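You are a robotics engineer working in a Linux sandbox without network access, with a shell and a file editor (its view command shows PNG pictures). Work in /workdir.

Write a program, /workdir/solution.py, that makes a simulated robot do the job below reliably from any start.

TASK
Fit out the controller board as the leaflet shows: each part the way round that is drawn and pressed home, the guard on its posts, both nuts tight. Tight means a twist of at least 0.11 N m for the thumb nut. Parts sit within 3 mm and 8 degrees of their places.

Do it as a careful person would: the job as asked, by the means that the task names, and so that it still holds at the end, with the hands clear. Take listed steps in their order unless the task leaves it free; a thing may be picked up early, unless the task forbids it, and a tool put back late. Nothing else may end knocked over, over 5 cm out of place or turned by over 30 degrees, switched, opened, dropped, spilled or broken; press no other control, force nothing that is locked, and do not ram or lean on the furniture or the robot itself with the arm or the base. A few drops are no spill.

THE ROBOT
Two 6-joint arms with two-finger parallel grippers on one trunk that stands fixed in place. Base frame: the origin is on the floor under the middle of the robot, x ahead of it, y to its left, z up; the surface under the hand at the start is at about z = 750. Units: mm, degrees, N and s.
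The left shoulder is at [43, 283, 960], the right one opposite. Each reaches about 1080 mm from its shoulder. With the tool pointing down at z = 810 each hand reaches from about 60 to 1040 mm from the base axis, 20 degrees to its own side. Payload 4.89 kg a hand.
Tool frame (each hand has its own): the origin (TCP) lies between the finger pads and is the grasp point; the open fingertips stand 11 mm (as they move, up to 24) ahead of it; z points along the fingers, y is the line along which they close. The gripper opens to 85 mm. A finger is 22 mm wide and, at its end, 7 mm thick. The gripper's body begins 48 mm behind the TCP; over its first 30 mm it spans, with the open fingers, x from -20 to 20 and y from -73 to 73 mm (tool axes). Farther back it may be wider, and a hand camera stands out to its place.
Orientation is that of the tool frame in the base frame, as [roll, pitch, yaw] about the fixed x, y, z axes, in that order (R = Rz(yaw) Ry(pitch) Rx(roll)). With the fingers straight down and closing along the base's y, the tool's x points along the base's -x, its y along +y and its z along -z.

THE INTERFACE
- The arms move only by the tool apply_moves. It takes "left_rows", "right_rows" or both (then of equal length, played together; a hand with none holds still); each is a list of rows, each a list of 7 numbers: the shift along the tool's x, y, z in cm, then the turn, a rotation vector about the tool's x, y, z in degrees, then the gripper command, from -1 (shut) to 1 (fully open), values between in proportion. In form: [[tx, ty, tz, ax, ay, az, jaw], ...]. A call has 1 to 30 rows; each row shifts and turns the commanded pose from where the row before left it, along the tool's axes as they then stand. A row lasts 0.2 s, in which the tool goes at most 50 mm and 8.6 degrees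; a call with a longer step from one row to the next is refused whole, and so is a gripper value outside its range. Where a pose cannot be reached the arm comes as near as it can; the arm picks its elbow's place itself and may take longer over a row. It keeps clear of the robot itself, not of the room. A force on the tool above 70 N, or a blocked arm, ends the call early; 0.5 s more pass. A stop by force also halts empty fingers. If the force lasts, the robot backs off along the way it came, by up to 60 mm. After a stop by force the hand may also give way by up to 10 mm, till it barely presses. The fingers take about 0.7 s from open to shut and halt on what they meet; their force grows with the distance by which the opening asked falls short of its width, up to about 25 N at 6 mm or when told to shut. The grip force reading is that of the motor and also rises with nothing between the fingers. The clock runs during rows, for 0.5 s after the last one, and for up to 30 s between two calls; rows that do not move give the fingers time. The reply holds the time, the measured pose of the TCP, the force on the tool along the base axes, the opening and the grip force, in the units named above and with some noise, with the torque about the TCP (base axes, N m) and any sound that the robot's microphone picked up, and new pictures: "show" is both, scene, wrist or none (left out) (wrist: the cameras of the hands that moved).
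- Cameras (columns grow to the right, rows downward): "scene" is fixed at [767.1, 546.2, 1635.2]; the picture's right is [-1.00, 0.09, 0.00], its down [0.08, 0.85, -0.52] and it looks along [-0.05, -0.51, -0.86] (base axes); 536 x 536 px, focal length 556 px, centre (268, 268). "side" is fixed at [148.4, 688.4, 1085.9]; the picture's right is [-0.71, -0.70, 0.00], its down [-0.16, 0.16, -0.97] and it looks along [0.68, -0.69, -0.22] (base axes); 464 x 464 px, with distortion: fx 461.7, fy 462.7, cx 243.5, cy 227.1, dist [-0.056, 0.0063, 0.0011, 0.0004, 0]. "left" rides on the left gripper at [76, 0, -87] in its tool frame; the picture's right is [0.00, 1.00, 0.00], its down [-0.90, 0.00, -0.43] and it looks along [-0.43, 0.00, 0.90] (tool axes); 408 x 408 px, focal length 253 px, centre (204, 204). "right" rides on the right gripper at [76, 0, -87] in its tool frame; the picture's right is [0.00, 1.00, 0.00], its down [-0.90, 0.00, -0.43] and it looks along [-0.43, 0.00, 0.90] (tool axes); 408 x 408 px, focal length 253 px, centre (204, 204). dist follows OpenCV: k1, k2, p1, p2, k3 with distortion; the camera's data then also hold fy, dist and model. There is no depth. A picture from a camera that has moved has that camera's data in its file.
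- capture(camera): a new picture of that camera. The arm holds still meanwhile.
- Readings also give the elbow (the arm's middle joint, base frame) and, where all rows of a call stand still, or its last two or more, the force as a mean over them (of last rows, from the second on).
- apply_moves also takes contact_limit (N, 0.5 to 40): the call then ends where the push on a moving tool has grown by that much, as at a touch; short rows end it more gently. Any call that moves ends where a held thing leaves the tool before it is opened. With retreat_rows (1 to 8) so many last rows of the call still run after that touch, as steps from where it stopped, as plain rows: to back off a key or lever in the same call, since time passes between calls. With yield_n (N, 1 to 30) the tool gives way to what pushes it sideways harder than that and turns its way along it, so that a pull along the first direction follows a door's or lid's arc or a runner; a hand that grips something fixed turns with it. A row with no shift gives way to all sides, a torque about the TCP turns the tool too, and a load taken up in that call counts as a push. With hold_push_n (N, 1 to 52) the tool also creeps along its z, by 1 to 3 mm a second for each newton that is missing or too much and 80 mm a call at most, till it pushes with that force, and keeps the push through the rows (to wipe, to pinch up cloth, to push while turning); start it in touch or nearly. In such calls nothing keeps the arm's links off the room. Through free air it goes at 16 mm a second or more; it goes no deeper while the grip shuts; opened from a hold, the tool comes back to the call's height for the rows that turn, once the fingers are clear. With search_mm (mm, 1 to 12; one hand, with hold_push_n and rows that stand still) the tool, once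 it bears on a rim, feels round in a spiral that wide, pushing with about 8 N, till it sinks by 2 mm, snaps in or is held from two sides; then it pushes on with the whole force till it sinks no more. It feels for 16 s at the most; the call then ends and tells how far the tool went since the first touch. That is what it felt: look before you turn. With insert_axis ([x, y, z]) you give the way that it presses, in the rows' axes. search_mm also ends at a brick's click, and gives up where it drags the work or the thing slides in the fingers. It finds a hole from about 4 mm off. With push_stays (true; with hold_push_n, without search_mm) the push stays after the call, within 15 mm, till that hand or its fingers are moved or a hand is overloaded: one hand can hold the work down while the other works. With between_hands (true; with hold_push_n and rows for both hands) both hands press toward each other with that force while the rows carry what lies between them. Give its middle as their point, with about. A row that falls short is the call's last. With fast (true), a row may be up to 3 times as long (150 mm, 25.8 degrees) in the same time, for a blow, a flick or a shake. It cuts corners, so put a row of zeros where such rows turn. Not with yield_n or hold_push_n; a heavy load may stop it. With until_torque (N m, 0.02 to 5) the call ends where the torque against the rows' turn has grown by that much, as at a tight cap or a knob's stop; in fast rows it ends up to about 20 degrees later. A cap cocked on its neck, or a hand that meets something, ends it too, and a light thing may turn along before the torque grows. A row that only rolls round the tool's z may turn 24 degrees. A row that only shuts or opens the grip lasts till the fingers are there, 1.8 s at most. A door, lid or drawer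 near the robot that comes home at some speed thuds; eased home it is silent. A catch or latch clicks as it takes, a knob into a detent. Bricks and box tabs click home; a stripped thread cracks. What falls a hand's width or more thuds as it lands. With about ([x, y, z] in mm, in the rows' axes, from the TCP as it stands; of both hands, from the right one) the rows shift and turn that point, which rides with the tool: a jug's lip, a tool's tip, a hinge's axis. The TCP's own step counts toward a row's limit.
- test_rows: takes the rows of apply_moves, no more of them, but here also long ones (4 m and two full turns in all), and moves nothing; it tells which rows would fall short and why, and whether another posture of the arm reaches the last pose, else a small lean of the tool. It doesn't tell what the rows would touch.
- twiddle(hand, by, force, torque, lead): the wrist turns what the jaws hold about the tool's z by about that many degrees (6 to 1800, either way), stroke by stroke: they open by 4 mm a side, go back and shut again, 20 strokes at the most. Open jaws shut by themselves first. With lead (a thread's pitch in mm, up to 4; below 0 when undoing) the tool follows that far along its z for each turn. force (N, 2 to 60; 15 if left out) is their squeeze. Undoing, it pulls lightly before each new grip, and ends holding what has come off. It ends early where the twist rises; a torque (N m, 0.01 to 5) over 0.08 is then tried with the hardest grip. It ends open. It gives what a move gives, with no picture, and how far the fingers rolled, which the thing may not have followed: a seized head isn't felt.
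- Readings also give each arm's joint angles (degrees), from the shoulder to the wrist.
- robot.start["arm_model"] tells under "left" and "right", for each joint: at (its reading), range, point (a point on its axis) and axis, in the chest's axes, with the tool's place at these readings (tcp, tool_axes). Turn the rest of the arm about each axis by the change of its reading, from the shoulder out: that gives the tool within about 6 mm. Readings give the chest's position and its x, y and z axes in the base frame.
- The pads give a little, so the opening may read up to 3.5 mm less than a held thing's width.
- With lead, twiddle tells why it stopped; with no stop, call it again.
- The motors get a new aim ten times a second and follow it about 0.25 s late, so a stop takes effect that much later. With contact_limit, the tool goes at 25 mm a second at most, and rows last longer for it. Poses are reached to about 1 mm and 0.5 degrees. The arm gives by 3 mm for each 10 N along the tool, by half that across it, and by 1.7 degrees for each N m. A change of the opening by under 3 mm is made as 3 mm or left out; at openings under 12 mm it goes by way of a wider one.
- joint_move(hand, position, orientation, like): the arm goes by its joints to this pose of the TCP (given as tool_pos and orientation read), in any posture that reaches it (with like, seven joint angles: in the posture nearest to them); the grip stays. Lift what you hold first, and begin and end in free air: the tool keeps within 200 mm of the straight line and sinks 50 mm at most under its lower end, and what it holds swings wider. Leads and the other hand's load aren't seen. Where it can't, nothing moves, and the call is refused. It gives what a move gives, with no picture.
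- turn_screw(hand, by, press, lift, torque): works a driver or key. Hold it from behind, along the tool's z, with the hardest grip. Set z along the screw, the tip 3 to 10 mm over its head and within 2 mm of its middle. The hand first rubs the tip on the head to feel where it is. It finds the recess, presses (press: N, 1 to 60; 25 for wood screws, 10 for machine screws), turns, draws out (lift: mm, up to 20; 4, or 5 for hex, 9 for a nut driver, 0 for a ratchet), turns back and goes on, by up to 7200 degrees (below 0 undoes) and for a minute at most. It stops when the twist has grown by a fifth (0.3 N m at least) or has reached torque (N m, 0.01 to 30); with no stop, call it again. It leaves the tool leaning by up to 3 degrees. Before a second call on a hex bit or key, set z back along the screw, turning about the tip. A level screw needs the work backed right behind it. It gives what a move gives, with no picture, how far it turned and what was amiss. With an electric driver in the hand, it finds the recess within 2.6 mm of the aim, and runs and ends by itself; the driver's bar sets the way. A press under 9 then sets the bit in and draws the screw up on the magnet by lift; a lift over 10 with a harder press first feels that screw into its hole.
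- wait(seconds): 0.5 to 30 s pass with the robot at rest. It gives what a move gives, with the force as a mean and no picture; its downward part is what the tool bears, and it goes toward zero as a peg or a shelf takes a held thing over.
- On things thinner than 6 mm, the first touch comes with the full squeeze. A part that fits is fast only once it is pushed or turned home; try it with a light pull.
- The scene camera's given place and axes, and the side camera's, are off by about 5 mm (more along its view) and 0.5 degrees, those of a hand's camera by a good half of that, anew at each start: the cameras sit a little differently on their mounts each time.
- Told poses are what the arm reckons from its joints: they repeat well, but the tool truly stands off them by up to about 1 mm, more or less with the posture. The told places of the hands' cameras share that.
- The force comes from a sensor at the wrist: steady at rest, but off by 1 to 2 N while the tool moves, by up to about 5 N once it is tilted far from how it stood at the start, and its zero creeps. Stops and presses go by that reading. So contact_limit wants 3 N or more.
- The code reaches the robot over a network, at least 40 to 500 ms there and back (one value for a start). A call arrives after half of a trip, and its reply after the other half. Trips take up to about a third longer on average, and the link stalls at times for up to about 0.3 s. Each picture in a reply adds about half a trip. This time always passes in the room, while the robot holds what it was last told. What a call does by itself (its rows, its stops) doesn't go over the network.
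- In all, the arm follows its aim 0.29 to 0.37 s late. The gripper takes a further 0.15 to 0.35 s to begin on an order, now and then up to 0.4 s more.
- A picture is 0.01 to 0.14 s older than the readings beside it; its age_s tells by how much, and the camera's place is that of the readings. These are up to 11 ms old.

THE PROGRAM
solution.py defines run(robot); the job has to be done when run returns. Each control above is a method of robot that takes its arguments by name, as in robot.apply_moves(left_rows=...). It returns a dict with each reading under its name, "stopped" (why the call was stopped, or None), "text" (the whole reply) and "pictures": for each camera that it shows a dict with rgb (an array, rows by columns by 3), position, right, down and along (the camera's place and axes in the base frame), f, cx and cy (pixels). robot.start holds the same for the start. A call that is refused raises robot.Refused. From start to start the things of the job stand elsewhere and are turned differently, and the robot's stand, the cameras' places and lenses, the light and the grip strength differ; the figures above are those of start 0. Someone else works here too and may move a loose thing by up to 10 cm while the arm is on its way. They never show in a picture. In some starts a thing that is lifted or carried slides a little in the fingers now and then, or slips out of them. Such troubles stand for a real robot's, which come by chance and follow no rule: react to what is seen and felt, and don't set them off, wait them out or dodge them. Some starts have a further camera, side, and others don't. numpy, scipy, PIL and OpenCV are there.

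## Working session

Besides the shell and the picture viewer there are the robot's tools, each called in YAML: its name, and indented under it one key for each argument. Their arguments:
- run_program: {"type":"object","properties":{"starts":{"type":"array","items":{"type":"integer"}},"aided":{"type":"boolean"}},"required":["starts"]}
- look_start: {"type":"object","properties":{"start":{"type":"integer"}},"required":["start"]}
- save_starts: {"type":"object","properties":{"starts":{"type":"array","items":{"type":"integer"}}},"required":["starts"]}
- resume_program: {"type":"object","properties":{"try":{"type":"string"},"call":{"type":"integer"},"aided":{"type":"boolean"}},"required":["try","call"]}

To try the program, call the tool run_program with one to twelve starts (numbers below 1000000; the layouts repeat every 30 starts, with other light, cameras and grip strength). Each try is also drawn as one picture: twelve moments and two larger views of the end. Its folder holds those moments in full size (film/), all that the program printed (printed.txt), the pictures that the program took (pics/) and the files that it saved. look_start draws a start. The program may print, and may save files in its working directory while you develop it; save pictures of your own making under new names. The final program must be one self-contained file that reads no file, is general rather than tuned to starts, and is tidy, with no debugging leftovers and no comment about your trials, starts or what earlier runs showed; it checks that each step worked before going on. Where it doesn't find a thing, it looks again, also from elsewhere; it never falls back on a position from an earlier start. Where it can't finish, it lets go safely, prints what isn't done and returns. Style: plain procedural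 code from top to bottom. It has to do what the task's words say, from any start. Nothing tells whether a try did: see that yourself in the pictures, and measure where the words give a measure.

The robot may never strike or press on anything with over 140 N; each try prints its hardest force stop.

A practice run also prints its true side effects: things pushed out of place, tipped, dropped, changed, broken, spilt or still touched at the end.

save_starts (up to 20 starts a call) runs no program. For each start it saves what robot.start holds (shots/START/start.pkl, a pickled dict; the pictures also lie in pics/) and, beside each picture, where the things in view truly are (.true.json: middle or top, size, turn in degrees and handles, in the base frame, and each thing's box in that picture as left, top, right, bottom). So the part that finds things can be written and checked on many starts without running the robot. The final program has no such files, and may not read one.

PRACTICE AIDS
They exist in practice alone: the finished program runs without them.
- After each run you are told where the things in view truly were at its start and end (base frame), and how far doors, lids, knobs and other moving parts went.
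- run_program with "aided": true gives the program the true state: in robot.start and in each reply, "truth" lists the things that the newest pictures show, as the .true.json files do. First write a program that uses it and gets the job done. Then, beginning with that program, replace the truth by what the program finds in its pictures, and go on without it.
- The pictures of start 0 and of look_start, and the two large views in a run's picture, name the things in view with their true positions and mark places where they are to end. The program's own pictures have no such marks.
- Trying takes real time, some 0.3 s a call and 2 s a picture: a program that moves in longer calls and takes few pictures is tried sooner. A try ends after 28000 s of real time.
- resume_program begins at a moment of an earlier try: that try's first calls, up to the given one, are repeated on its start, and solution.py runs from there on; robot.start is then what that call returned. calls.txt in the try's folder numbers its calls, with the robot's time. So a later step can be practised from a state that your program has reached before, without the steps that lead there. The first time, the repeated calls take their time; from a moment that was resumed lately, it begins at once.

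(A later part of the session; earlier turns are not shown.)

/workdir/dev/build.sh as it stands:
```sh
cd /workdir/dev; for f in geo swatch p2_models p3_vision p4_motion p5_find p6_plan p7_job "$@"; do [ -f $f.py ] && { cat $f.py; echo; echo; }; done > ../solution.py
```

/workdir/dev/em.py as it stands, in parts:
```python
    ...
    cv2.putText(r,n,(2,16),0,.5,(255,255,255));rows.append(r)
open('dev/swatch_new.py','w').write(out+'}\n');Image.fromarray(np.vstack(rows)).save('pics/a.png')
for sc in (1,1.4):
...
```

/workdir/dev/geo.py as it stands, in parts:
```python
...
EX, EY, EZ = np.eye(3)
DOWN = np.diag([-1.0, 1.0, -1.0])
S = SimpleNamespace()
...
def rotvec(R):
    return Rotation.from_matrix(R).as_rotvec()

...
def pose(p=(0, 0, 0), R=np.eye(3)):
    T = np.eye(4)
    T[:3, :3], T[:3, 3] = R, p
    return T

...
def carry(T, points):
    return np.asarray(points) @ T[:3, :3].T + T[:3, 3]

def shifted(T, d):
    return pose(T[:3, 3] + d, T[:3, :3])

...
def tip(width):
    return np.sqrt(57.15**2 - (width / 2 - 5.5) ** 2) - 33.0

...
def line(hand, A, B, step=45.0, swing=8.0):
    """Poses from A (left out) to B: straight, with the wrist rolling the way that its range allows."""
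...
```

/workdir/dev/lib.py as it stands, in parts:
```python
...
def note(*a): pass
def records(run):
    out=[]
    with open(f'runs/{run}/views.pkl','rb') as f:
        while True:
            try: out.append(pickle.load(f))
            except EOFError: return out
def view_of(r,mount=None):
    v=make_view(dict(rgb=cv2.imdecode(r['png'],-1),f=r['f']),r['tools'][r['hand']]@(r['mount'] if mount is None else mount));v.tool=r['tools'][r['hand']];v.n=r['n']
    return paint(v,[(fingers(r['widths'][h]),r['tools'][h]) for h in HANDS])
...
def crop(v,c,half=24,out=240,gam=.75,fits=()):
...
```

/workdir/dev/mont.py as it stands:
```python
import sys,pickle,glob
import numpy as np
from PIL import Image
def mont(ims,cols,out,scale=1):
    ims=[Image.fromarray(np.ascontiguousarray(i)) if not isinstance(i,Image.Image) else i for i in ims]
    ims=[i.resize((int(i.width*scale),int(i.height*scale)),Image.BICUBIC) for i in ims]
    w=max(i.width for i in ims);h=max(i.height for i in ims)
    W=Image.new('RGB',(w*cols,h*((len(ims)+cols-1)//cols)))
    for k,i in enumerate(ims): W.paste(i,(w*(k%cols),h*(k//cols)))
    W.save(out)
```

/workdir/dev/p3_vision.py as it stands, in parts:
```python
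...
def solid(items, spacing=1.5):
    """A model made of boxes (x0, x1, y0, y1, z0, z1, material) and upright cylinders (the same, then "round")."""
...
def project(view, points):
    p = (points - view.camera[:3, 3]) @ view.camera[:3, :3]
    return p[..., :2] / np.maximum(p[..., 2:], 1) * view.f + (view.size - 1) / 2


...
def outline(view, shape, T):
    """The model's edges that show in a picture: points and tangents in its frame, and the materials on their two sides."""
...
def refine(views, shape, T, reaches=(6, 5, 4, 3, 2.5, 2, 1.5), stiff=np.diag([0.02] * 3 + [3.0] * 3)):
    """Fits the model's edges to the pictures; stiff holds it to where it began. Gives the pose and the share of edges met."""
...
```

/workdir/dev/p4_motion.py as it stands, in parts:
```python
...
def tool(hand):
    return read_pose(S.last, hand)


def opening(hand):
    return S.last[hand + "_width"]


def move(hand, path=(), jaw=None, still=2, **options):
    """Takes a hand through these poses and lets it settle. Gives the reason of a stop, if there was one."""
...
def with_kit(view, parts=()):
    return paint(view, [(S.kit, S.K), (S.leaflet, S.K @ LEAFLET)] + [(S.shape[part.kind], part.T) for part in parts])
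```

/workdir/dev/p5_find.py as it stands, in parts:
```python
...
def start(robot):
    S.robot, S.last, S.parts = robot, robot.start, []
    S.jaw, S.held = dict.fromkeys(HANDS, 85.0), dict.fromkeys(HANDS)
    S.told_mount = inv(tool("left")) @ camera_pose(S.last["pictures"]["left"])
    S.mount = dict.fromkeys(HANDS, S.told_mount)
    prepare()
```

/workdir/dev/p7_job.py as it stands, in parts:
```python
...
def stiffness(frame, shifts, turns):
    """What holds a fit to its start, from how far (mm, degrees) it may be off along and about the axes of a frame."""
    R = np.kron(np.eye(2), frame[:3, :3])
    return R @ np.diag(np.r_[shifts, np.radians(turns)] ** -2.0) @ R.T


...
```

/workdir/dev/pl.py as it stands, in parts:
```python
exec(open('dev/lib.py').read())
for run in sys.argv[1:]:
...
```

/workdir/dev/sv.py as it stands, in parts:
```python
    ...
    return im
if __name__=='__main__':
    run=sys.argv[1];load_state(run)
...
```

```bash
cd /workdir; cut -c1-230 runs/010_start0/log.txt | sed -n '20,400p'; tail -12 runs/010_start5/log.txt | cut -c1-230
```

```text
   99.2 ===== driver
  133.9 inspect driver right [716.89 -28.84 760.71] moved [ 0.07  0.54 -0.49] 3.2 tilt 100.6 low -1.45 score 0.88 0.3
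  133.9 plan driver right 11.3 [(np.float64(20.8), array([0.  , 0.97, 0.26]), array([ 0. ,  3. , -1.3])), (np.float64(10.2), array([ 0.,  0., -1.]), array([ 1. ,  0. , 10.1]))]
  141.2 glance driver [-0.24 -0.12 -0.15] 0.0 score 0.91 0.37
  146.6 closed in False [-0.49 -0.3   0.28] [-0.2, -0.4, 0.0] 30.8
  149.2 shut 20.8 20.8 24.9 [-0.4, -0.4, 0.6] 
  151.6 lifted None [-0.4, -0.9, 0.0] 20.8
  151.6 in hand driver [-0.14  0.19 -0.11] [ 0.01 -0.11 -0.01] score 0.71 0.36 width 20.8
  166.2 taker sees [ 0.07 -0.36  0.15] [-2.1  -0.2   1.95] score 0.63 0.34
  169.9 glance driver [-0.11  0.04 -0.06] 0.0 score 0.46 0.29
  175.3 closed in False [ 0.47 -0.19  0.47] [-1.1, 0.6, 2.0] 20.4
  178.1 shut 10.4 10.2 25.1 [-1.0, 0.2, 2.4] 
  181.8 given 10.4 [-1.2, 0.7, 2.1]
  181.8 in hand driver [0.22 0.13 0.15] [-0.    0.09  0.  ] score 0.58 0.24 width 10.4
  191.0 in hand driver [ 0.09 -0.11  0.05] [ 0.    0.08 -0.  ] score 0.52 0.21 width 10.4
  191.0 board [-0.16 -0.03 -0.2 ] [-0.   -0.   -0.05] 0.44
  193.2 in hand driver [0.16 0.02 0.11] [-0.    0.11  0.  ] score 0.54 0.26 width 10.0
  193.2 board [-0.25 -0.06 -0.22] [-0.   -0.   -0.02] 0.48
  195.0    down [ 0.4  -0.01  7.13] [0.  0.1 1. ] 10.0 None 
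  196.4    down [ 0.3  -0.31  6.93] [-0.4 -0.3  2.8] 10.0 None 
  197.8    down [-0.1   0.29  6.03] [-0.9 -1.8  5.1] 10.0 None 
  199.2    down [ 0.2  -0.31  5.13] [ 1.1 -0.5  3.3] 10.0 None 
  200.6    down [-0.    0.09  3.83] [ 0.1 -1.4 10.9] 10.0 None 
  201.9    down [-0.2   0.09  0.43] [-2.6  0.6 12.1] 10.0 None heard: snap
  203.4    down [-0.1   0.09 -0.07] [-0.3  0.4  9.7] 10.0 None 
  204.8    down [ 0.3   0.19 -1.37] [-1.9  1.1 17.4] 10.0 None 
  206.1    down [ 1.1   0.19 -5.97] [-2.2  1.2 26.4] 10.0 None 
  206.1 in hand driver [-0.46  0.2  -0.3 ] [0.   0.01 0.  ] score 0.11 0.05 width 10.0
  210.8 glance driver [-0.02  0.3  -0.01] 0.0 score 0.73 0.3
  210.8 truth ('driver module', [826.0, 168.0, 781.0], -90.0, 0) wanted [826.05 167.86 781.82]
  210.8 ===== display
  226.9 inspect display left [699.72 301.49 760.61] moved [-0.6   0.91  0.11] 4.1 tilt 31.2 low -4.37 score 1.27 0.4
  226.9 plan display left 16.0 [(np.float64(19.7), array([ 0.,  0., -1.]), array([0.1, 0. , 4.7]))]
  232.8 glance display [-0.08  0.13 -0.04] 0.1 score 1.26 0.4
  238.3 closed in False [ 0.6  -0.29  0.29] [-1.1, -1.2, 0.9] 29.2
  240.9 shut 20.0 19.7 24.5 [-1.1, -1.3, 0.7] 
  243.2 lifted None [-0.7, -1.0, -0.6] 20.0
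  243.2 in hand display [0.12 0.34 0.09] [-0.03  0.03  0.04] score 1.04 0.46 width 20.0
  249.8 in hand display [-0.02 -0.06 -0.03] [ 0.   -0.43 -0.  ] score 0.98 0.42 width 20.0
  249.8 board [ 0.08  0.53 -0.31] [-0.   -0.    0.08] 0.23
  252.2 in hand display [ 0.06 -0.02  0.03] [-0.01  0.16  0.02] score 0.92 0.43 width 20.0
  252.2 board [ 0.21  0.7  -0.43] [-0.   -0.    0.04] 0.24
  253.8    down [-0.69 -0.47  7.04] [ 0.1 -0.6 -0.8] 20.0 None 
  255.2    down [0.21 0.53 6.24] [ 0.4  0.  -0.1] 20.0 None 
  256.6    down [ 0.41 -0.77  6.24] [ 0.2 -0.1  3.1] 20.0 None 
  258.0    down [-0.39 -0.07  6.44] [-0.2 -1.4  6.2] 20.0 None 
  259.4    down [-0.09 -0.07  6.34] [-1.2 -1.3 11.9] 20.0 None 
  260.8    down [ 0.51 -0.27  5.84] [-5.4 -0.7 22.2] 20.0 None 
  262.2    down [ 0.51 -0.17  5.74] [-6.5  0.6 34.8] 20.0 None 
  262.2 in hand display [-0.05 -0.21 -0.03] [ 0.    0.43 -0.  ] score 0.84 0.38 width 20.0
  267.4 glance display [-0.21 -0.57 -0.13] 0.0 score 0.01 0.06
  267.4 truth ('display module', [784.0, 114.0, 794.0], -88.0, 31) wanted [780.04 111.86 777.57]
  267.4 ===== processor
  281.8 inspect processor left [714.13 241.44 761.49] moved [-0.1   1.77 -0.15] 0.9 tilt 0.3 low -0.22 score 1.22 0.27
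  281.8 plan processor left 13.9 [(np.float64(19.0), array([ 0., -0., -1.]), array([ 0., -0.,  1.]))]
  287.3 glance processor [0.25 0.02 0.14] 0.0 score 1.2 0.27
  292.8 closed in False [-1.06  0.06 -0.74] [-0.2, -0.4, 0.1] 29.6
  295.6 shut 12.4 19.0 24.9 [-1.4, -0.6, 4.4] 
  298.9 SETBACK the processor was missed
  298.9 ===== plug
  315.8 inspect plug left [710.5  346.9  760.23] moved [-0.24  2.05 -0.35] 1.4 tilt 90.9 low -0.57 score 1.04 0.4
  315.8 plan plug left 21.5 [(np.float64(20.0), array([-1.,  0., -0.]), array([ 0.8,  0. , -4.2])), (np.float64(20.0), array([ 0.5 ,  0.  , -0.87]), array([ 1.1,  0. , 10. ]))]
  323.3 glance plug [-0.19 -0.16 -0.1 ] 0.1 score 0.88 0.31
  328.9 closed in False [-0.42  0.2   0.64] [-0.5, -1.0, 0.0] 25.6
  331.4 shut 20.0 20.0 25.0 [-0.4, -0.8, -0.4] 
  333.8 lifted None [-0.6, -0.6, -1.1] 20.0
  333.8 in hand plug [0.22 0.23 0.14] [0.   0.   0.01] score 0.94 0.37 width 20.0
  352.2 taker sees [ 0.31 -0.05 -0.1 ] [-1.35  0.72 -0.04] score 0.94 0.37
  355.8 glance plug [-0.09  0.28 -0.05] 0.1 score 0.94 0.39
  361.2 closed in False [ 0.07  0.27 -0.62] [0.4, -5.6, 2.6] 30.0
  363.8 shut 20.0 20.0 24.8 [0.7, -6.2, 2.6] 
  367.6 given 20.0 [0.6, -5.3, 2.3]
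  367.6 in hand plug [-0.02  0.13 -0.01] [-0.01  0.03  0.  ] score 0.8 0.38 width 20.0
  377.1 in hand plug [0.08 0.02 0.05] [-0.    0.08  0.  ] score 0.86 0.35 width 20.0
  377.1 board [-0.05 -0.37 -0.49] [-0.  0.  0.] 0.16
  379.4 in hand plug [ 0.01 -0.14  0.01] [ 0.02  0.07 -0.01] score 0.83 0.35 width 20.0
  379.4 board [-0.31 -0.27 -0.19] [-0.   -0.   -0.04] 0.18
  381.1    down [-0.9  -0.74  7.93] [-1.   0.1 -0.1] 20.0 None 
  382.5    down [0.2  0.16 6.93] [-0.1 -0.8  0.9] 20.0 None 
  383.9    down [0.2  0.06 7.03] [-1.2 -0.1  4.7] 20.0 None 
  385.3    down [-0.3   0.46  6.73] [-3.6 -1.4  8.6] 20.0 None 
  386.7    down [-0.1   0.26  6.63] [-4.2 -1.1 12.6] 20.0 None 
  388.1    down [0.8  0.26 6.83] [ 0.5 -0.1 12.9] 20.0 None 
  389.5    down [0.   0.06 6.03] [-3.8 -1.8 23.7] 20.0 None 
  390.8    down [-1.    0.26 -4.57] [-6.2 -2.7 22.9] 20.0 None 
  390.8 in hand plug [0.03 0.54 0.01] [0. 0. 0.] score 0.17 0.04 width 20.0
  396.1 glance plug [ 0.04 -0.8   0.04] 0.0 score 0.21 0.04
  396.1 truth ('terminal plug', [869.0, 168.0, 787.0], -90.0, 0) wanted [870.05 167.85 780.87]
  396.1 ===== red fuse
  410.2 SETBACK no close view of the red fuse
  410.2 ===== relay
  427.9 inspect relay right [ 888.8  -227.59  759.3 ] moved [ 0.71  0.74 -0.1 ] 3.0 tilt 89.2 low -5.25 score 1.0 0.34
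  427.9 plan relay right 10.9 [(np.float64(22.6), array([-1.,  0., -0.]), array([-0.9,  0. ,  2.3])), (np.float64(22.6), array([ 0.,  0., -1.]), array([-0.,  0., 16.]))]
  434.7 glance relay [0.16 0.09 0.1 ] 0.0 score 1.15 0.46
  440.1 closed in False [-0.2   0.36  0.54] [0.0, -1.2, 1.2] 32.8
  443.2 shut 23.2 22.6 24.4 [-0.4, -1.4, 1.0] 
  445.6 lifted None [-0.2, -1.2, 0.2] 22.8
  445.6 in hand relay [ 0.46 -0.01  0.36] [ 0.    0.76 -0.  ] score 0.9 0.31 width 22.8
  463.3 taker sees [-0.07 -0.22  0.92] [-2.02  0.87 -0.17] score 0.57 0.24
  467.2 glance relay [ 0.05 -0.5   0.03] 0.0 score 0.54 0.26
  472.7 closed in False [ 0.34  1.5  -1.28] [-1.5, 1.0, 1.6] 32.4
  475.3 shut 23.2 22.6 24.4 [-3.7, 0.6, 2.1] 
  479.0 given 23.2 [-0.9, -0.1, 1.9]
  479.0 in hand relay [-0.07 -0.15 -0.04] [-0.04 -0.24  0.02] score 0.64 0.27 width 23.2
  488.3 in hand relay [ 0.36 -0.17  0.24] [-0.02 -0.31  0.01] score 0.59 0.29 width 22.8
  488.3 board [ 0.47  2.23 -0.2 ] [0.   0.   0.16] 0.46
  490.6 in hand relay [-0.06  0.04 -0.03] [-0.03 -0.29  0.01] score 0.58 0.32 width 22.8
  490.6 board [0.39 2.41 0.07] [0.   0.   0.19] 0.45
  492.4    down [ 0.27 -0.36  9.41] [-0.2  0.  -0.1] 22.8 None 
  493.8    down [-0.83 -0.56  8.51] [ 0.6 -3.1 -0.1] 22.8 None 
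  495.1    down [-0.23 -0.46  8.21] [-0.9 -4.3  1.1] 22.8 None 
  496.6    down [ 0.17 -0.66  7.61] [ 0.3 -4.5  2.9] 22.8 None 
  497.9    down [ 0.17 -0.06  7.11] [-0.7 -5.1  4.9] 22.8 None 
  499.4    down [ 0.17 -0.16  6.71] [-1.  -6.1  8.2] 22.8 None 
  500.7    down [ 0.17 -0.26  5.21] [-1.3 -5.9 12.9] 22.8 None 
  502.1    down [-0.03 -0.26  0.61] [-3.2 -5.3 13.5] 22.8 None heard: snap
  503.5    down [ 0.27 -0.06  0.31] [-3.6 -4.7 17.6] 22.8 None 
  504.9    down [ 0.37  0.64 -3.09] [-1.5 -5.6 20.9] 22.8 None 
  506.2    down [ 0.77  0.14 -9.99] [ 0.6 -3.9 27.5] 22.8 None 
  506.2 in hand relay [-0.79  0.43 -0.51] [ 0.    0.06 -0.  ] score 0.37 0.19 width 22.8
  510.9 glance relay [0.11 0.32 0.08] 0.0 score 0.48 0.23
  510.9 truth ('relay', [867.0, 17.0, 785.0], -90.0, 0) wanted [866.03  13.85 785.77]
  510.9 ===== knob
  529.7 inspect knob right [ 835.74 -127.34  761.81] moved [ 1.16  3.15 -0.77] 1.5 tilt 0.7 low -0.55 score 1.08 0.35
  539.5 inspect knob right [ 835.62 -127.37  761.79] moved [-0.12 -0.04 -0.01] 0.4 tilt 0.9 low -0.57 score 1.04 0.34
  539.5 plan knob right 8.9 [(np.float64(19.6), array([ 0.,  0., -1.]), array([0. , 0. , 3.5]))]
  544.4 glance knob [0.05 0.01 0.03] 0.0 score 1.11 0.35
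  549.8 closed in False [-0.76  0.    0.95] [-0.6, 0.0, 0.7] 30.0
  552.4 shut 19.6 19.6 24.8 [-0.7, -0.2, 0.8] 
  554.8 lifted None [-0.4, 0.1, -0.1] 19.6
  554.8 in hand knob [-0.27  0.23 -0.18] [ 0.    0.25 -0.  ] score 0.95 0.26 width 19.6
  558.0 in hand knob [0.04 0.18 0.02] [ 0.01  0.15 -0.  ] score 1.0 0.29 width 19.6
  558.0 board [-0.2   3.15 -0.2 ] [-0.   -0.    0.12] 0.31
  560.4 in hand knob [-0.03 -0.05 -0.02] [ 0.    0.13 -0.  ] score 1.0 0.29 width 19.6
  560.4 board [-0.06  3.11 -0.25] [-0.   -0.    0.09] 0.33
  562.2    down [ 0.53  0.12 11.4 ] [-0.4 -0.4  0.2] 19.6 None 
  563.5    down [-0.47  0.42 10.6 ] [-0.6 -0.3  0. ] 19.6 None 
  564.9    down [-0.37  0.42  9.5 ] [-0.2 -0.5  0.1] 19.6 None 
  566.3    down [0.13 0.22 9.4 ] [-2.3  1.9  2.4] 19.6 None 
  567.7    down [-0.27  0.12  6.6 ] [-1.   3.2  0.1] 19.6 None 
  569.1    down [0.33 0.12 5.4 ] [-1.4  2.6  0.8] 19.6 None 
  570.5    down [ 0.03 -0.08  4.9 ] [-0.9  2.9  0.6] 19.6 None 
  571.9    down [0.13 0.02 3.7 ] [ 0.2  3.8 -1. ] 19.6 None 
  573.3    down [ 0.03 -0.08  3.3 ] [-0.1  3.7  0.7] 19.6 None 
  574.6    down [ 0.13 -0.08  1.5 ] [0.9 3.5 0.8] 19.6 None 
  576.0    down [-0.07 -0.08  0.7 ] [0.7 3.8 1.1] 19.6 None 
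  577.4    down [-0.07 -0.28  0.3 ] [0.3 3.6 2.3] 19.6 None 
  578.8    down [ 0.03 -0.28  0.2 ] [-1.1  0.9  5.1] 19.6 None 
  580.2    down [ 0.23 -0.18 -0.  ] [-3.   0.1 10.4] 19.6 None 
  581.6    down [ 0.03 -0.18 -1.2 ] [-1.  -0.2 14.2] 19.6 None heard: snap
  583.2    down [ 0.53  0.12 -4.9 ] [-1.7 -0.5 16.3] 19.6 None 
  583.2 in hand knob [-1.66  0.01 -1.16] [-0.    0.11 -0.  ] score 0.86 0.21 width 19.6
  587.5 glance knob [ 0.37 -0.21  0.23] 0.0 score 1.01 0.31
  587.5 truth ('speed knob', [780.0, 10.0, 784.0], 132.0, 0) wanted [780.03   7.86 784.61]
  587.5 ===== guard
  599.1 inspect guard right [ 815.73 -172.39  767.94] moved [ 0.94  3.03 -0.62] 0.6 tilt 0.1 low 11.14 score 0.91 0.36
  599.1 plan guard right 12.1 [(np.float64(30.0), array([ 0.  , -0.26, -0.97]), array([ 0. , -1.8, -4.6]))]
  604.3 glance guard [-0.05 -0.11 -0.04] 0.1 score 1.14 0.42
  609.6 closed in False [ 0.24 -0.63 -0.02] [-0.2, -0.7, 0.9] 40.4
  612.2 shut 30.0 30.0 25.0 [0.0, -0.9, 0.9] 
  614.6 lifted None [-0.7, -1.1, -0.1] 30.0
  614.6 in hand guard [-0.07  0.11 -0.11] [0.04 0.18 0.15] score 1.15 0.41 width 30.0
  620.2 in hand guard [ 0.03 -0.04 -0.08] [-0.01  0.    0.01] score 1.13 0.39 width 30.0
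  620.2 board [ 0.16  2.69 -0.89] [ 0.   -0.    0.15] 0.5
  622.5 in hand guard [ 0.    0.   -0.06] [-0.01  0.01 -0.01] score 1.15 0.4 width 30.0
  622.5 board [ 0.13  1.43 -0.67] [ 0.   -0.    0.12] 0.39
  624.3    down [ 0.18 -0.04 13.43] [0.1 0.3 0.2] 30.0 None 
  625.6    down [ 0.28 -0.04 12.43] [0.  0.4 0.2] 30.0 None 
  627.0    down [-0.52  0.06 11.23] [ 0.8 -0.1 -0.1] 30.0 None 
  628.4    down [ 0.38 -0.04 10.13] [0.2 0.5 0.4] 30.0 None 
  629.8    down [-0.62  0.26  9.33] [0.8 0.5 0.3] 30.0 None 
  631.2    down [ 0.68 -0.24  7.93] [0.  0.5 0.2] 30.0 None 
  632.6    down [-0.52  0.06  6.93] [0.9 0.7 0.5] 30.0 None 
  634.0    down [-0.12 -0.04  6.03] [0.  0.4 0.1] 30.0 None 
  635.4    down [ 0.38 -0.24  4.93] [-0.3  0.7  0.7] 30.0 None 
  636.8    down [-0.22  0.36  3.83] [ 0.1 -0.1 -0.1] 30.0 None 
  638.2    down [-0.22  0.46  2.73] [0.3 0.3 0. ] 30.0 None 
  639.6    down [-0.32  0.16  1.73] [1.  0.6 0.2] 30.0 None 
  641.0    down [ 0.48 -0.84  1.23] [-0.2  0.7  0.3] 30.0 None 
  642.4    down [-0.22  0.36  0.43] [0.  1.1 1.4] 30.0 None 
  643.7    down [ 0.38 -0.04  0.33] [-0.7  0.   5. ] 30.0 None 
  645.1    down [ 0.58 -0.04  0.23] [0.1 0.9 7.3] 30.0 None 
  646.6    down [ 0.48 -0.04  0.23] [-1.8 -2.4 14.9] 30.0 None 
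  647.9    down [-0.02 -0.34  0.03] [-1.6 -3.1 22.2] 30.0 None 
  649.3    down [-0.02  0.56 -5.67] [-2.4 -1.4 25.8] 29.6 None 
  649.3 in hand guard [-0.89  0.19 -0.6 ] [-0.02 -0.64 -0.06] score 0.81 0.21 width 29.6
  653.6 glance guard [-0.76 -0.39 -0.51] 0.2 score 1.16 0.44
  653.6 truth ('driver guard', [827.0, 130.0, 800.0], 90.0, 0) wanted [826.04 127.86 800.54]
  653.6 ===== nut
  670.5 inspect nut left [723.63 157.87 759.92] moved [0.84 2.43 0.08] 5.7 tilt 2.7 low -1.02 score 1.09 0.39
  670.5 plan nut left 10.8 [(np.float64(19.4), array([ 0.,  0., -1.]), array([0. , 0. , 3.3]))]
  675.4 glance nut [-0.04  0.18 -0.02] 0.0 score 1.16 0.44
  680.8 closed in False [ 0.   -0.26 -0.58] [-0.6, -1.3, 0.8] 29.2
  683.6 shut 19.6 19.4 24.4 [-1.0, -1.1, 1.8] 
  686.0 lifted None [-0.3, -1.0, -1.0] 19.6
  686.0 in hand nut [-0.07  0.14 -0.04] [0.   0.08 0.  ] score 0.93 0.34 width 19.6
  689.6 in hand nut [-0.08  0.02 -0.05] [ 0.  -0.1 -0. ] score 1.03 0.39 width 19.6
  689.6 board [ 0.22  0.55 -0.01] [-0.  -0.   0.1] 0.23
  691.9 in hand nut [0.08 0.05 0.06] [0.   0.08 0.  ] score 1.07 0.41 width 19.6
  691.9 board [ 0.03  0.75 -0.04] [-0.   -0.    0.13] 0.21
  693.6    down [0.44 0.13 8.9 ] [ 0.2 -0.2  0. ] 19.6 None 
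  695.0    down [0.34 0.03 8.7 ] [-0.9 -0.8  2.5] 19.6 None 
  696.4    down [ 0.04 -0.07  8.7 ] [0.1 0.1 2.9] 19.6 None 
  697.8    down [ 0.34 -0.17  8.6 ] [-0.3 -0.3  7.8] 19.6 None 
  699.2    down [0.24 0.03 7.9 ] [2.6 0.1 9.3] 19.6 None 
  700.6    down [ 0.14 -0.07  3.6 ] [-1.6 -2.1 14. ] 19.6 None 
  702.0    down [-0.06  1.63 -4.1 ] [0.3 2.6 8.9] 19.6 None 
  702.0 in hand nut [ 0.19 -0.15  0.13] [ 0.   -0.02 -0.  ] score 0.29 0.07 width 19.6
  762.7 time: 762.7
left_tool_pos: [826.3, 202.1, 826.4]
left_orientation: [-179.7, 0.3, 7.1]
left_wrist_force: [-1.2, -0.3, 0.2]
left_mean force: [-1.24, -0.55, 0.26]
left_moment: [0.07, -0.17, 0.01]
left_width: 29.6
left_gripper_force: 0.1
left_joint angles: [6.3, 50.8, 0.0, 63.3, 113.7, 90.2, -166.6]
left_elbow: [385.8, 376.8, 1229.0]
right_tool_pos: [629.7, -350.2, 949.9]
right_orientation: [-179.8, 0.0, -180.0]
right_wrist_force: [-0.3, -0.3, 1.0]
right_mean force: [-0.38, -0.28, 0.95]
right_moment: [0.04, -0.03, -0.01]
right_width: 38.8
right_gripper_force: 0.1
right_joint angles: [-6.4, 14.9, 0.0, 102.3, 117.2, 90.2, -6.5]
right_elbow: [169.1, -425.1, 1371.1]
chest position: [0.0, -0.1, 959.9]
chest axes: [[1.0, 0.0, 0.0], [0.0, 1.0, 0.0], [0.0, 0.0, 1.0]]
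fingers rolled: 881.0
strokes: 7
  766.3 glance nut [-0.93 -1.08 -0.53] 0.0 score 0.88 0.26
  766.3 truth ('thumb nut', [826.0, 202.0, 811.0], 157.0, 0) wanted [826.05 199.86 808.52]
  101.7 relay [ 546.9  -158.34  761.3 ] 0.58 0.25
  101.7 ===== driver
  138.7 inspect driver left [679.77 306.81 760.9 ] moved [0.51 0.12 0.02] 5.6 tilt 100.4 low -0.26 score 1.03 0.33
  138.7 plan driver left 11.1 [(np.float64(20.8), array([0.  , 0.97, 0.26]), array([ 0. ,  4.9, -0.8])), (np.float64(10.2), array([ 0.,  0., -1.]), array([ 1. ,  0. , 10.1]))]
  146.0 glance driver [0.04 0.01 0.02] 0.0 score 1.05 0.33
  151.6 closed in False [-0.43 -0.24  1.  ] [-0.2, 0.7, 0.8] 31.2
  154.3 shut 20.8 20.8 38.1 [-0.6, 0.6, 0.9] 
  156.8 lifted None [-0.5, 0.5, 0.3] 20.8
  156.8 in hand driver [-0.71 -0.08 -0.46] [-0.    0.39  0.02] score 0.99 0.38 width 20.8
  171.7 taker sees [ 0.11 -0.17  1.24] [-1.98  1.59 -0.75] score 0.59 0.23
  175.5 glance driver [0.12 0.02 0.06] 0.0 score 0.15 0.14
  175.5 SETBACK the driver is not where it was
```

```bash
cd /workdir; head -3 runs/010_start0/log.txt; head -3 runs/010_start5/log.txt; sed -n '60,75p' runs/010_start0/calls.txt | cut -c1-250; cat > dev/fv.py <<'E'
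exec(open('dev/lib.py').read())
def fits(run):
    out=[]
    with open(f'runs/{run}/fits.pkl','rb') as f:
        while True:
            try: out.append(pickle.load(f))
            except EOFError: return out
if __name__=='__main__':
    run=sys.argv[1];t0,t1=map(float,sys.argv[2:4]);R={r['n']:r for r in records(run)};ims=[]
    half=float(sys.argv[4]) if len(sys.argv)>4 else 28
    for f in fits(run):
        if t0<=f['time']<=t1:
            for n in f['ns']:
                v=view_of(R[n]);c=carry(f['T'],S.shape[f['kind']].middle)
                a=crop(v,c,half,300);b=crop(v,c,half,300,fits=[(S.shape[f['kind']],f['T'])])
                cv2.putText(a,'%d %.0f %s %.2f'%(n,R[n]['time'],f['tag'][:12],f['score']),(2,12),0,.45,(255,255,0))
                ims.append(np.vstack([a,b]))
    mont(ims,min(len(ims),6),'pics/a.png')
E
python dev/fv.py 010_start0 240 293
```

```text
   29.2 right [820.02  99.91 753.91] [ 0.   -0.    0.02] [-1.07  1.39  0.99]
   61.2 left [820.04  99.86 754.72] [ 0.   -0.   -0.01] [ 0.52 -0.35  1.17]
   99.2 surveyed
   28.6 right [670.09  49.73 754.45] [ 0.    0.01 -0.01] [ 0.16 -0.68  1.54]
   61.6 left [669.83  50.02 753.56] [0.   0.   0.04] [-0.4  -0.71  0.87]
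  101.7 surveyed
60 201.9 s apply_moves
61 203.4 s apply_moves
62 204.8 s apply_moves
63 206.1 s apply_moves
64 206.3 s capture
65 208.8 s apply_moves
66 210.8 s apply_moves
67 217.1 s apply_moves
68 222.5 s apply_moves
69 224.7 s apply_moves
70 226.9 s apply_moves
71 231.3 s apply_moves
72 232.8 s apply_moves
73 234.1 s apply_moves
74 238.3 s apply_moves
75 239.7 s apply_moves
```

View /workdir/pics/a.png

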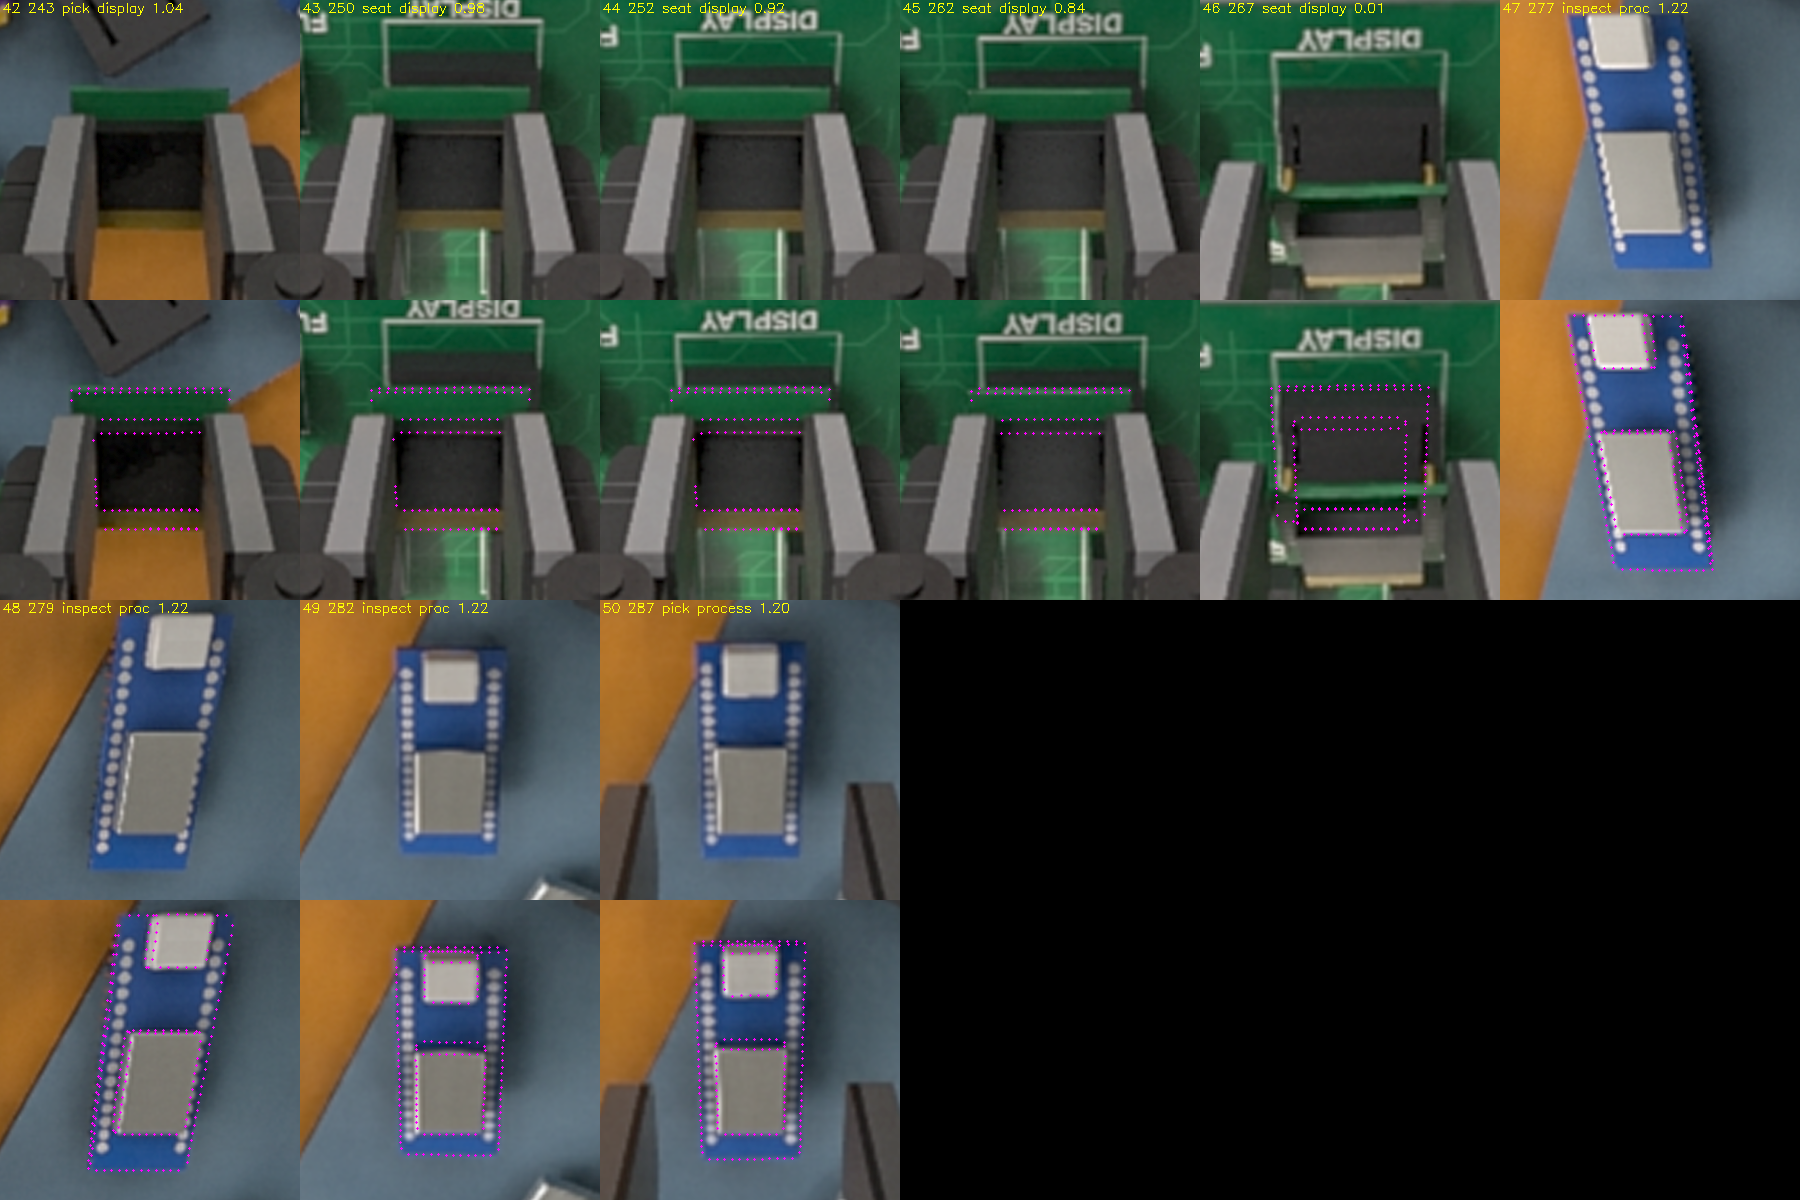

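```bash
cd /workdir; cat > dev/bv.py <<'E'
exec(open('dev/lib.py').read())
run=sys.argv[1];R={r['n']:r for r in records(run)};ims=[]
print([(r['n'],round(r['time']),r['tag'][:9]) for r in R.values() if r['tag'].startswith('seat')])
for n in map(int,sys.argv[2:]):
    r=R[n];S.K=r['K'];v=with_kit(view_of(r));s=2.2
    res=[]
    for dy in (0,1,2,3):
        K,sh=refine([v],S.board,shifted(S.K,dy*EY),(5,4,3,2.5,2,1.5),stiffness(S.K,(2,2,.5),(.02,.02,.2)));res.append((sh,K));print(n,dy,K[:3,3]-S.K[:3,3],round(sh,2))
    K=max(res,key=lambda e:e[0])[1]
    im=cv2.resize(v.rgb,None,fx=s,fy=s,interpolation=cv2.INTER_CUBIC);im=(255*(im/255.)**.75).astype('u1')
    e=outline(v,S.board,K)
    for u,w in (project(v,carry(K,e.points))+.5)*s: im[min(int(w),len(im)-1),min(int(u),len(im)-1)]=(255,0,255)
    ims.append(im)
mont(ims,2,'pics/a.png')
E
python dev/bv.py 010_start0 43 58
```

```text
[(34, 191, 'seat driv'), (35, 193, 'seat driv'), (36, 206, 'seat driv'), (37, 211, 'seat driv'), (43, 250, 'seat disp'), (44, 252, 'seat disp'), (45, 262, 'seat disp'), (46, 267, 'seat disp'), (61, 377, 'seat plug'), (62, 379, 'seat plug'), (63, 391, 'seat plug'), (64, 396, 'seat plug'), (76, 488, 'seat rela'), (77, 491, 'seat rela'), (78, 506, 'seat rela'), (79, 511, 'seat rela'), (88, 558, 'seat knob'), (89, 560, 'seat knob'), (90, 583, 'seat knob'), (91, 588, 'seat knob'), (97, 620, 'seat guar'), (98, 622, 'seat guar'), (99, 649, 'seat guar'), (100, 654, 'seat guar'), (106, 690, 'seat nut'), (107, 692, 'seat nut'), (108, 702, 'seat nut'), (109, 766, 'seat nut')]
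43 0 [ 0.08  0.54 -0.3 ] 0.22
43 1 [-0.03  2.61 -0.12] 0.41
43 2 [-0.02  2.62 -0.12] 0.41
43 3 [-0.02  2.62 -0.12] 0.41
58 0 [-0.05  1.97 -0.47] 0.43
58 1 [-0.01  2.06 -0.5 ] 0.44
58 2 [-0.01  2.06 -0.5 ] 0.44
58 3 [ 0.01  2.07 -0.5 ] 0.44
```

View /workdir/pics/a.png

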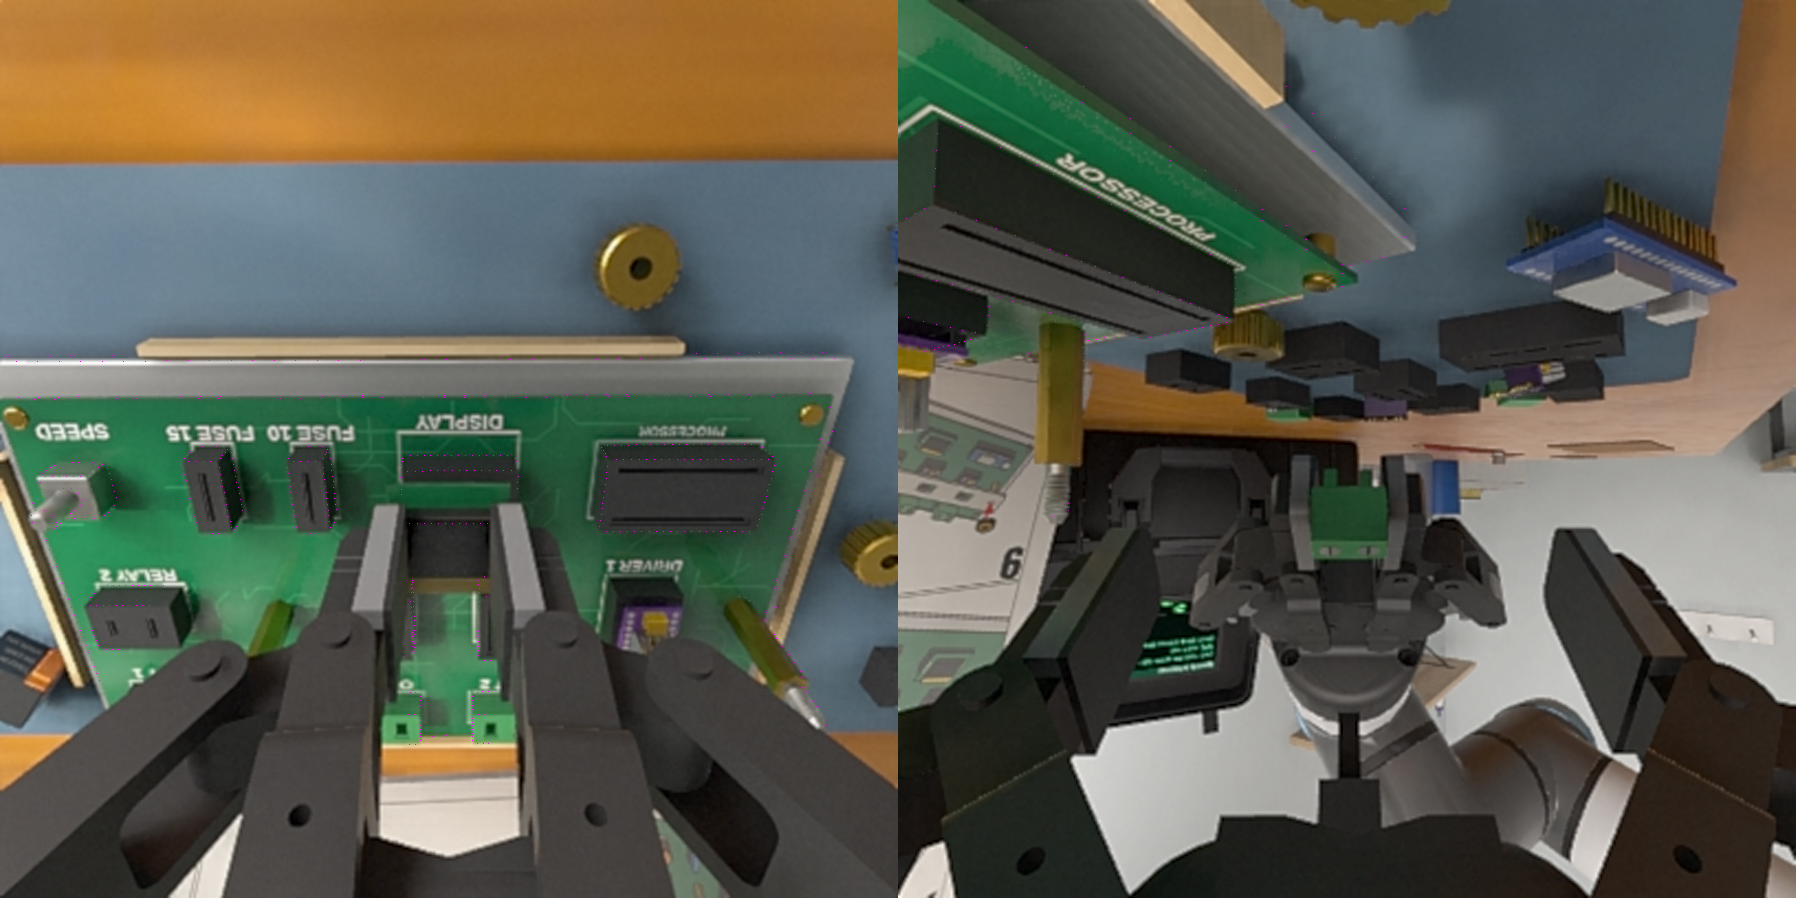

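```bash
cd /workdir; ls runs/010_start0 runs/010_start0/film; ls runs/010_start0/pics | sed -n '1,12p'; ls runs/010_start0/pics | wc -l; cat > /tmp/a.py <<'E'
exec(open('dev/lib.py').read())
run=sys.argv[1]
for r in records(run):
    if r['time']<float(sys.argv[2]) or r['time']>float(sys.argv[3]): continue
    S.K=r['K'];v=with_kit(view_of(r));res=[]
    for dy in (0,1.5,3):
        res.append(refine([v],S.kit,shifted(S.K,dy*EY),(5,4,3,2.5,2,1.5),stiffness(S.K,(2,2,.5),(.02,.02,.2)))[::-1])
    sh,K=max(res,key=lambda e:e[0])
    print(r['n'],round(r['time']),r['hand'],r['tag'],K[:3,3]-S.K[:3,3],np.degrees(rotvec(K[:3,:3]@S.K[:3,:3].T))[2].round(2),round(sh,2))
E
OMP_NUM_THREADS=1 python /tmp/a.py 010_start0 60 480
```

```text
runs/010_start0:
calls.txt
film
film.png
fits.pkl
log.txt
pics
printed.txt
solution.py
state.pkl
views.pkl

runs/010_start0/film:
00_0s.png
01_38s.png
02_68s.png
03_94s.png
04_160s.png
05_202s.png
06_250s.png
07_313s.png
08_394s.png
09_498s.png
10_612s.png
11_766s.png
000_left.json
000_left.png
000_right.json
000_right.png
000_scene.json
000_scene.png
000_side.json
000_side.png
002_right.json
002_right.png
004_right.json
004_right.png
226
12 61 left cal [-0.05  0.23  1.76] 0.3 0.45
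13 68 left survey [ 0.16 -0.21 -0.05] -0.0 0.48
14 70 left survey [-0.1  -0.22 -0.06] 0.03 0.48
15 73 left survey [-0.11 -0.24  0.2 ] -0.06 0.44
16 75 left survey [-0.23 -0.22  0.06] -0.06 0.44
17 77 left survey [ 0.02 -0.17 -0.14] -0.06 0.46
18 80 left survey [ 0.28 -0.15 -0.15] 0.01 0.44
19 82 left survey [-0.26 -0.08 -0.2 ] -0.06 0.49
20 92 right survey [-0.08  0.07 -0.57] 0.06 0.44
21 94 right survey [-0.54 -0.02 -0.46] 0.08 0.42
22 97 right survey [-0.41 -0.08 -0.52] 0.01 0.36
23 99 right survey [-0.08  0.15 -0.4 ] -0.05 0.29
24 129 right inspect driver [-0.32  0.28 -0.51] -0.0 0.45
25 131 right inspect driver [-0.12  0.35 -0.68] 0.01 0.39
26 134 right inspect driver [-0.67  0.28 -0.88] 0.03 0.42
27 141 right pick driver [ 0.01  0.28 -0.29] -0.07 0.41
28 152 right pick driver [-0.12  0.2  -0.39] -0.04 0.45
29 160 left handover driver [-0.05 -0.21 -0.4 ] 0.04 0.42
30 164 left handover driver [ 0.12  0.32 -0.34] 0.01 0.46
31 166 left handover driver [-0.29  0.14 -0.3 ] -0.02 0.45
32 170 left handover driver [-0.15  0.24 -0.38] 0.03 0.43
33 182 left handover driver [-0.05 -0.16 -0.33] -0.06 0.37
34 191 left seat driver [-0.18 -0.03 -0.16] -0.06 0.45
35 193 left seat driver [-0.3  -0.08 -0.22] -0.05 0.48
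36 206 left seat driver [-0.05  0.37 -0.26] -0.08 0.48
37 211 left seat driver [ 0.04  0.2  -0.01] -0.05 0.46
38 222 left inspect display [-0.34  2.03 -0.41] 0.0 0.47
39 225 left inspect display [-0.42  1.84 -0.67] -0.04 0.52
40 227 left inspect display [-0.14  1.79 -0.47] 0.01 0.48
41 233 left pick display [-0.27  1.85 -0.51] 0.03 0.47
42 243 left pick display [-0.31  1.91 -0.51] 0.04 0.47
43 250 left seat display [-0.11  2.49 -0.03] 0.01 0.41
44 252 left seat display [-0.11  2.43  0.02] -0.01 0.42
45 262 left seat display [-0.08  2.37 -0.17] 0.0 0.38
46 267 left seat display [ 0.07  2.09 -0.16] 0.07 0.47
47 277 left inspect processor [0.19 2.04 0.01] 0.06 0.46
48 279 left inspect processor [ 0.02  1.89 -0.04] 0.01 0.36
49 282 left inspect processor [-0.2   1.9  -0.12] -0.0 0.49
50 287 left pick processor [ 0.12  2.13 -0.31] 0.05 0.51
51 311 left inspect plug [ 0.21  2.02 -0.46] 0.04 0.57
52 313 left inspect plug [ 0.17  1.94 -0.28] 0.01 0.5
53 316 left inspect plug [ 0.01  2.13 -0.24] 0.04 0.56
54 323 left pick plug [ 0.07  2.   -0.04] 0.05 0.51
55 334 left pick plug [ 0.2   1.85 -0.18] 0.05 0.53
56 347 right handover plug [-0.15  1.69 -0.67] -0.02 0.42
57 350 right handover plug [ 0.41  2.21 -0.8 ] 0.02 0.4
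58 352 right handover plug [ 0.12  2.13 -0.59] 0.05 0.41
59 356 right handover plug [ 0.26  2.12 -0.65] 0.13 0.41
60 368 right handover plug [ 0.04  2.13 -0.72] 0.02 0.4
61 377 right seat plug [ 0.4   2.11 -0.9 ] 0.21 0.39
62 379 right seat plug [ 0.3   2.15 -0.76] 0.21 0.41
63 391 right seat plug [ 0.49  2.27 -0.5 ] 0.16 0.39
64 396 right seat plug [ 0.75  2.32 -0.71] 0.17 0.41
65 410 right inspect red fuse [ 0.44  1.74 -0.66] -0.02 0.35
66 423 right inspect relay [0.16 4.77 0.05] 0.03 0.21
67 426 right inspect relay [0.02 4.46 0.07] 0.02 0.05
68 428 right inspect relay [-0.07  1.24 -0.02] 0.01 0.09
69 435 right pick relay [-0.29  1.12  0.04] -0.07 0.09
70 446 right pick relay [-0.51  4.71  0.08] -0.04 0.07
71 458 left handover relay [ 0.37  1.93 -0.2 ] 0.03 0.36
72 461 left handover relay [ 0.47  2.18 -0.41] 0.07 0.5
73 463 left handover relay [ 0.73  1.9  -0.53] -0.04 0.36
74 467 left handover relay [ 0.75  2.1  -0.34] 0.03 0.4
75 479 left handover relay [ 0.92  1.7  -0.35] -0.04 0.38
```

```bash
cd /workdir; cat > /tmp/a.py <<'E'
exec(open('dev/lib.py').read())
R={r['n']:r for r in records('010_start0')};ims=[]
for n in (43,50,34,58):
    r=R[n];v=view_of(r);G=r['tools'][r['hand']];w=r['widths'][r['hand']];t=tip(w);s=7
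    u0,v0=project(v,carry(G,[8,w/2+3,t-12]))-(45,60)
    A=np.array([[1/s,0,u0],[0,1/s,v0]])
    im=cv2.warpAffine(v.rgb,A,(460,840),flags=cv2.INTER_CUBIC|cv2.WARP_INVERSE_MAP);im=(255*(im/255.)**.6).astype('u1')
    sh=solid([(-11,11,w/2,w/2+7,t-37.5,t,'black'),(-11,11,-w/2-7,-w/2,t-37.5,t,'black')],1)
    for u,q in (project(v,carry(G,sh.points))-(u0,v0))*s: cv2.circle(im,(int(round(u)),int(round(q))),1,(255,0,255),-1)
    ims.append(im)
mont(ims,4,'pics/a.png')
E
OMP_NUM_THREADS=1 python /tmp/a.py
cat > dev/r_mot.py <<'E'
def run(robot):
    try:
        start(robot); S.K=pose([820,100,754]); h='left'
        move(h,line(h,tool(h),pose([728,100,800],DOWN)),jaw=0,still=4)
        def rows(r,**o):
            S.last=robot.apply_moves(left_rows=[[*map(float,x),S.jaw[h]/42.5-1] for x in r],**o)
            note('  ',S.last['left_tool_pos'],S.last['left_orientation'],S.last['left_wrist_force'],S.last['stopped'])
        Z=[0]*6
        note(S.last['text'])
        note('zero rows')
        for k in range(6): rows([Z]*2)
        note('wait')
        for k in range(2): S.last=robot.wait(seconds=1); note('  ',S.last['left_tool_pos'])
        note('0.3 mm in y')
        for k in range(8): rows([[0,.03,0,0,0,0],Z,Z])
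        note('0.3 mm in z')
        for k in range(8): rows([[0,0,.03,0,0,0],Z,Z])
        note('2 mm in z')
        for k in range(6): rows([[0,0,.2,0,0,0],Z,Z])
        note('2 mm in z, limit')
        for k in range(4): rows([[0,0,-.1,0,0,0]]*2+[Z,Z],contact_limit=5)
        for w in (0,20):
            move(h,line(h,tool(h),pose([728,100,783],DOWN)),jaw=w,still=4)
            note('touch',w,opening(h),tip(opening(h)),tool(h)[:3,3])
            rows([[0,0,.05,0,0,0]]*28,contact_limit=4); note(S.last['text'][:100])
            rows([Z]*3);rows([Z]*3)
            for k in range(3): rows([[0,0,.1,0,0,0],Z,Z])
            for k in range(4): rows([[0,0,-.1,0,0,0],Z,Z])
        note('push'); rows([Z]*10,hold_push_n=15); note(S.last['text'][-300:]); rows([Z]*2); rows([Z]*2)
        move(h,line(h,tool(h),pose([728,100,850],DOWN)))
    except Exception: note(traceback.format_exc()); print(traceback.format_exc()[-300:])
E
bash dev/build.sh hooks r_mot
```

```text
(no output)
```

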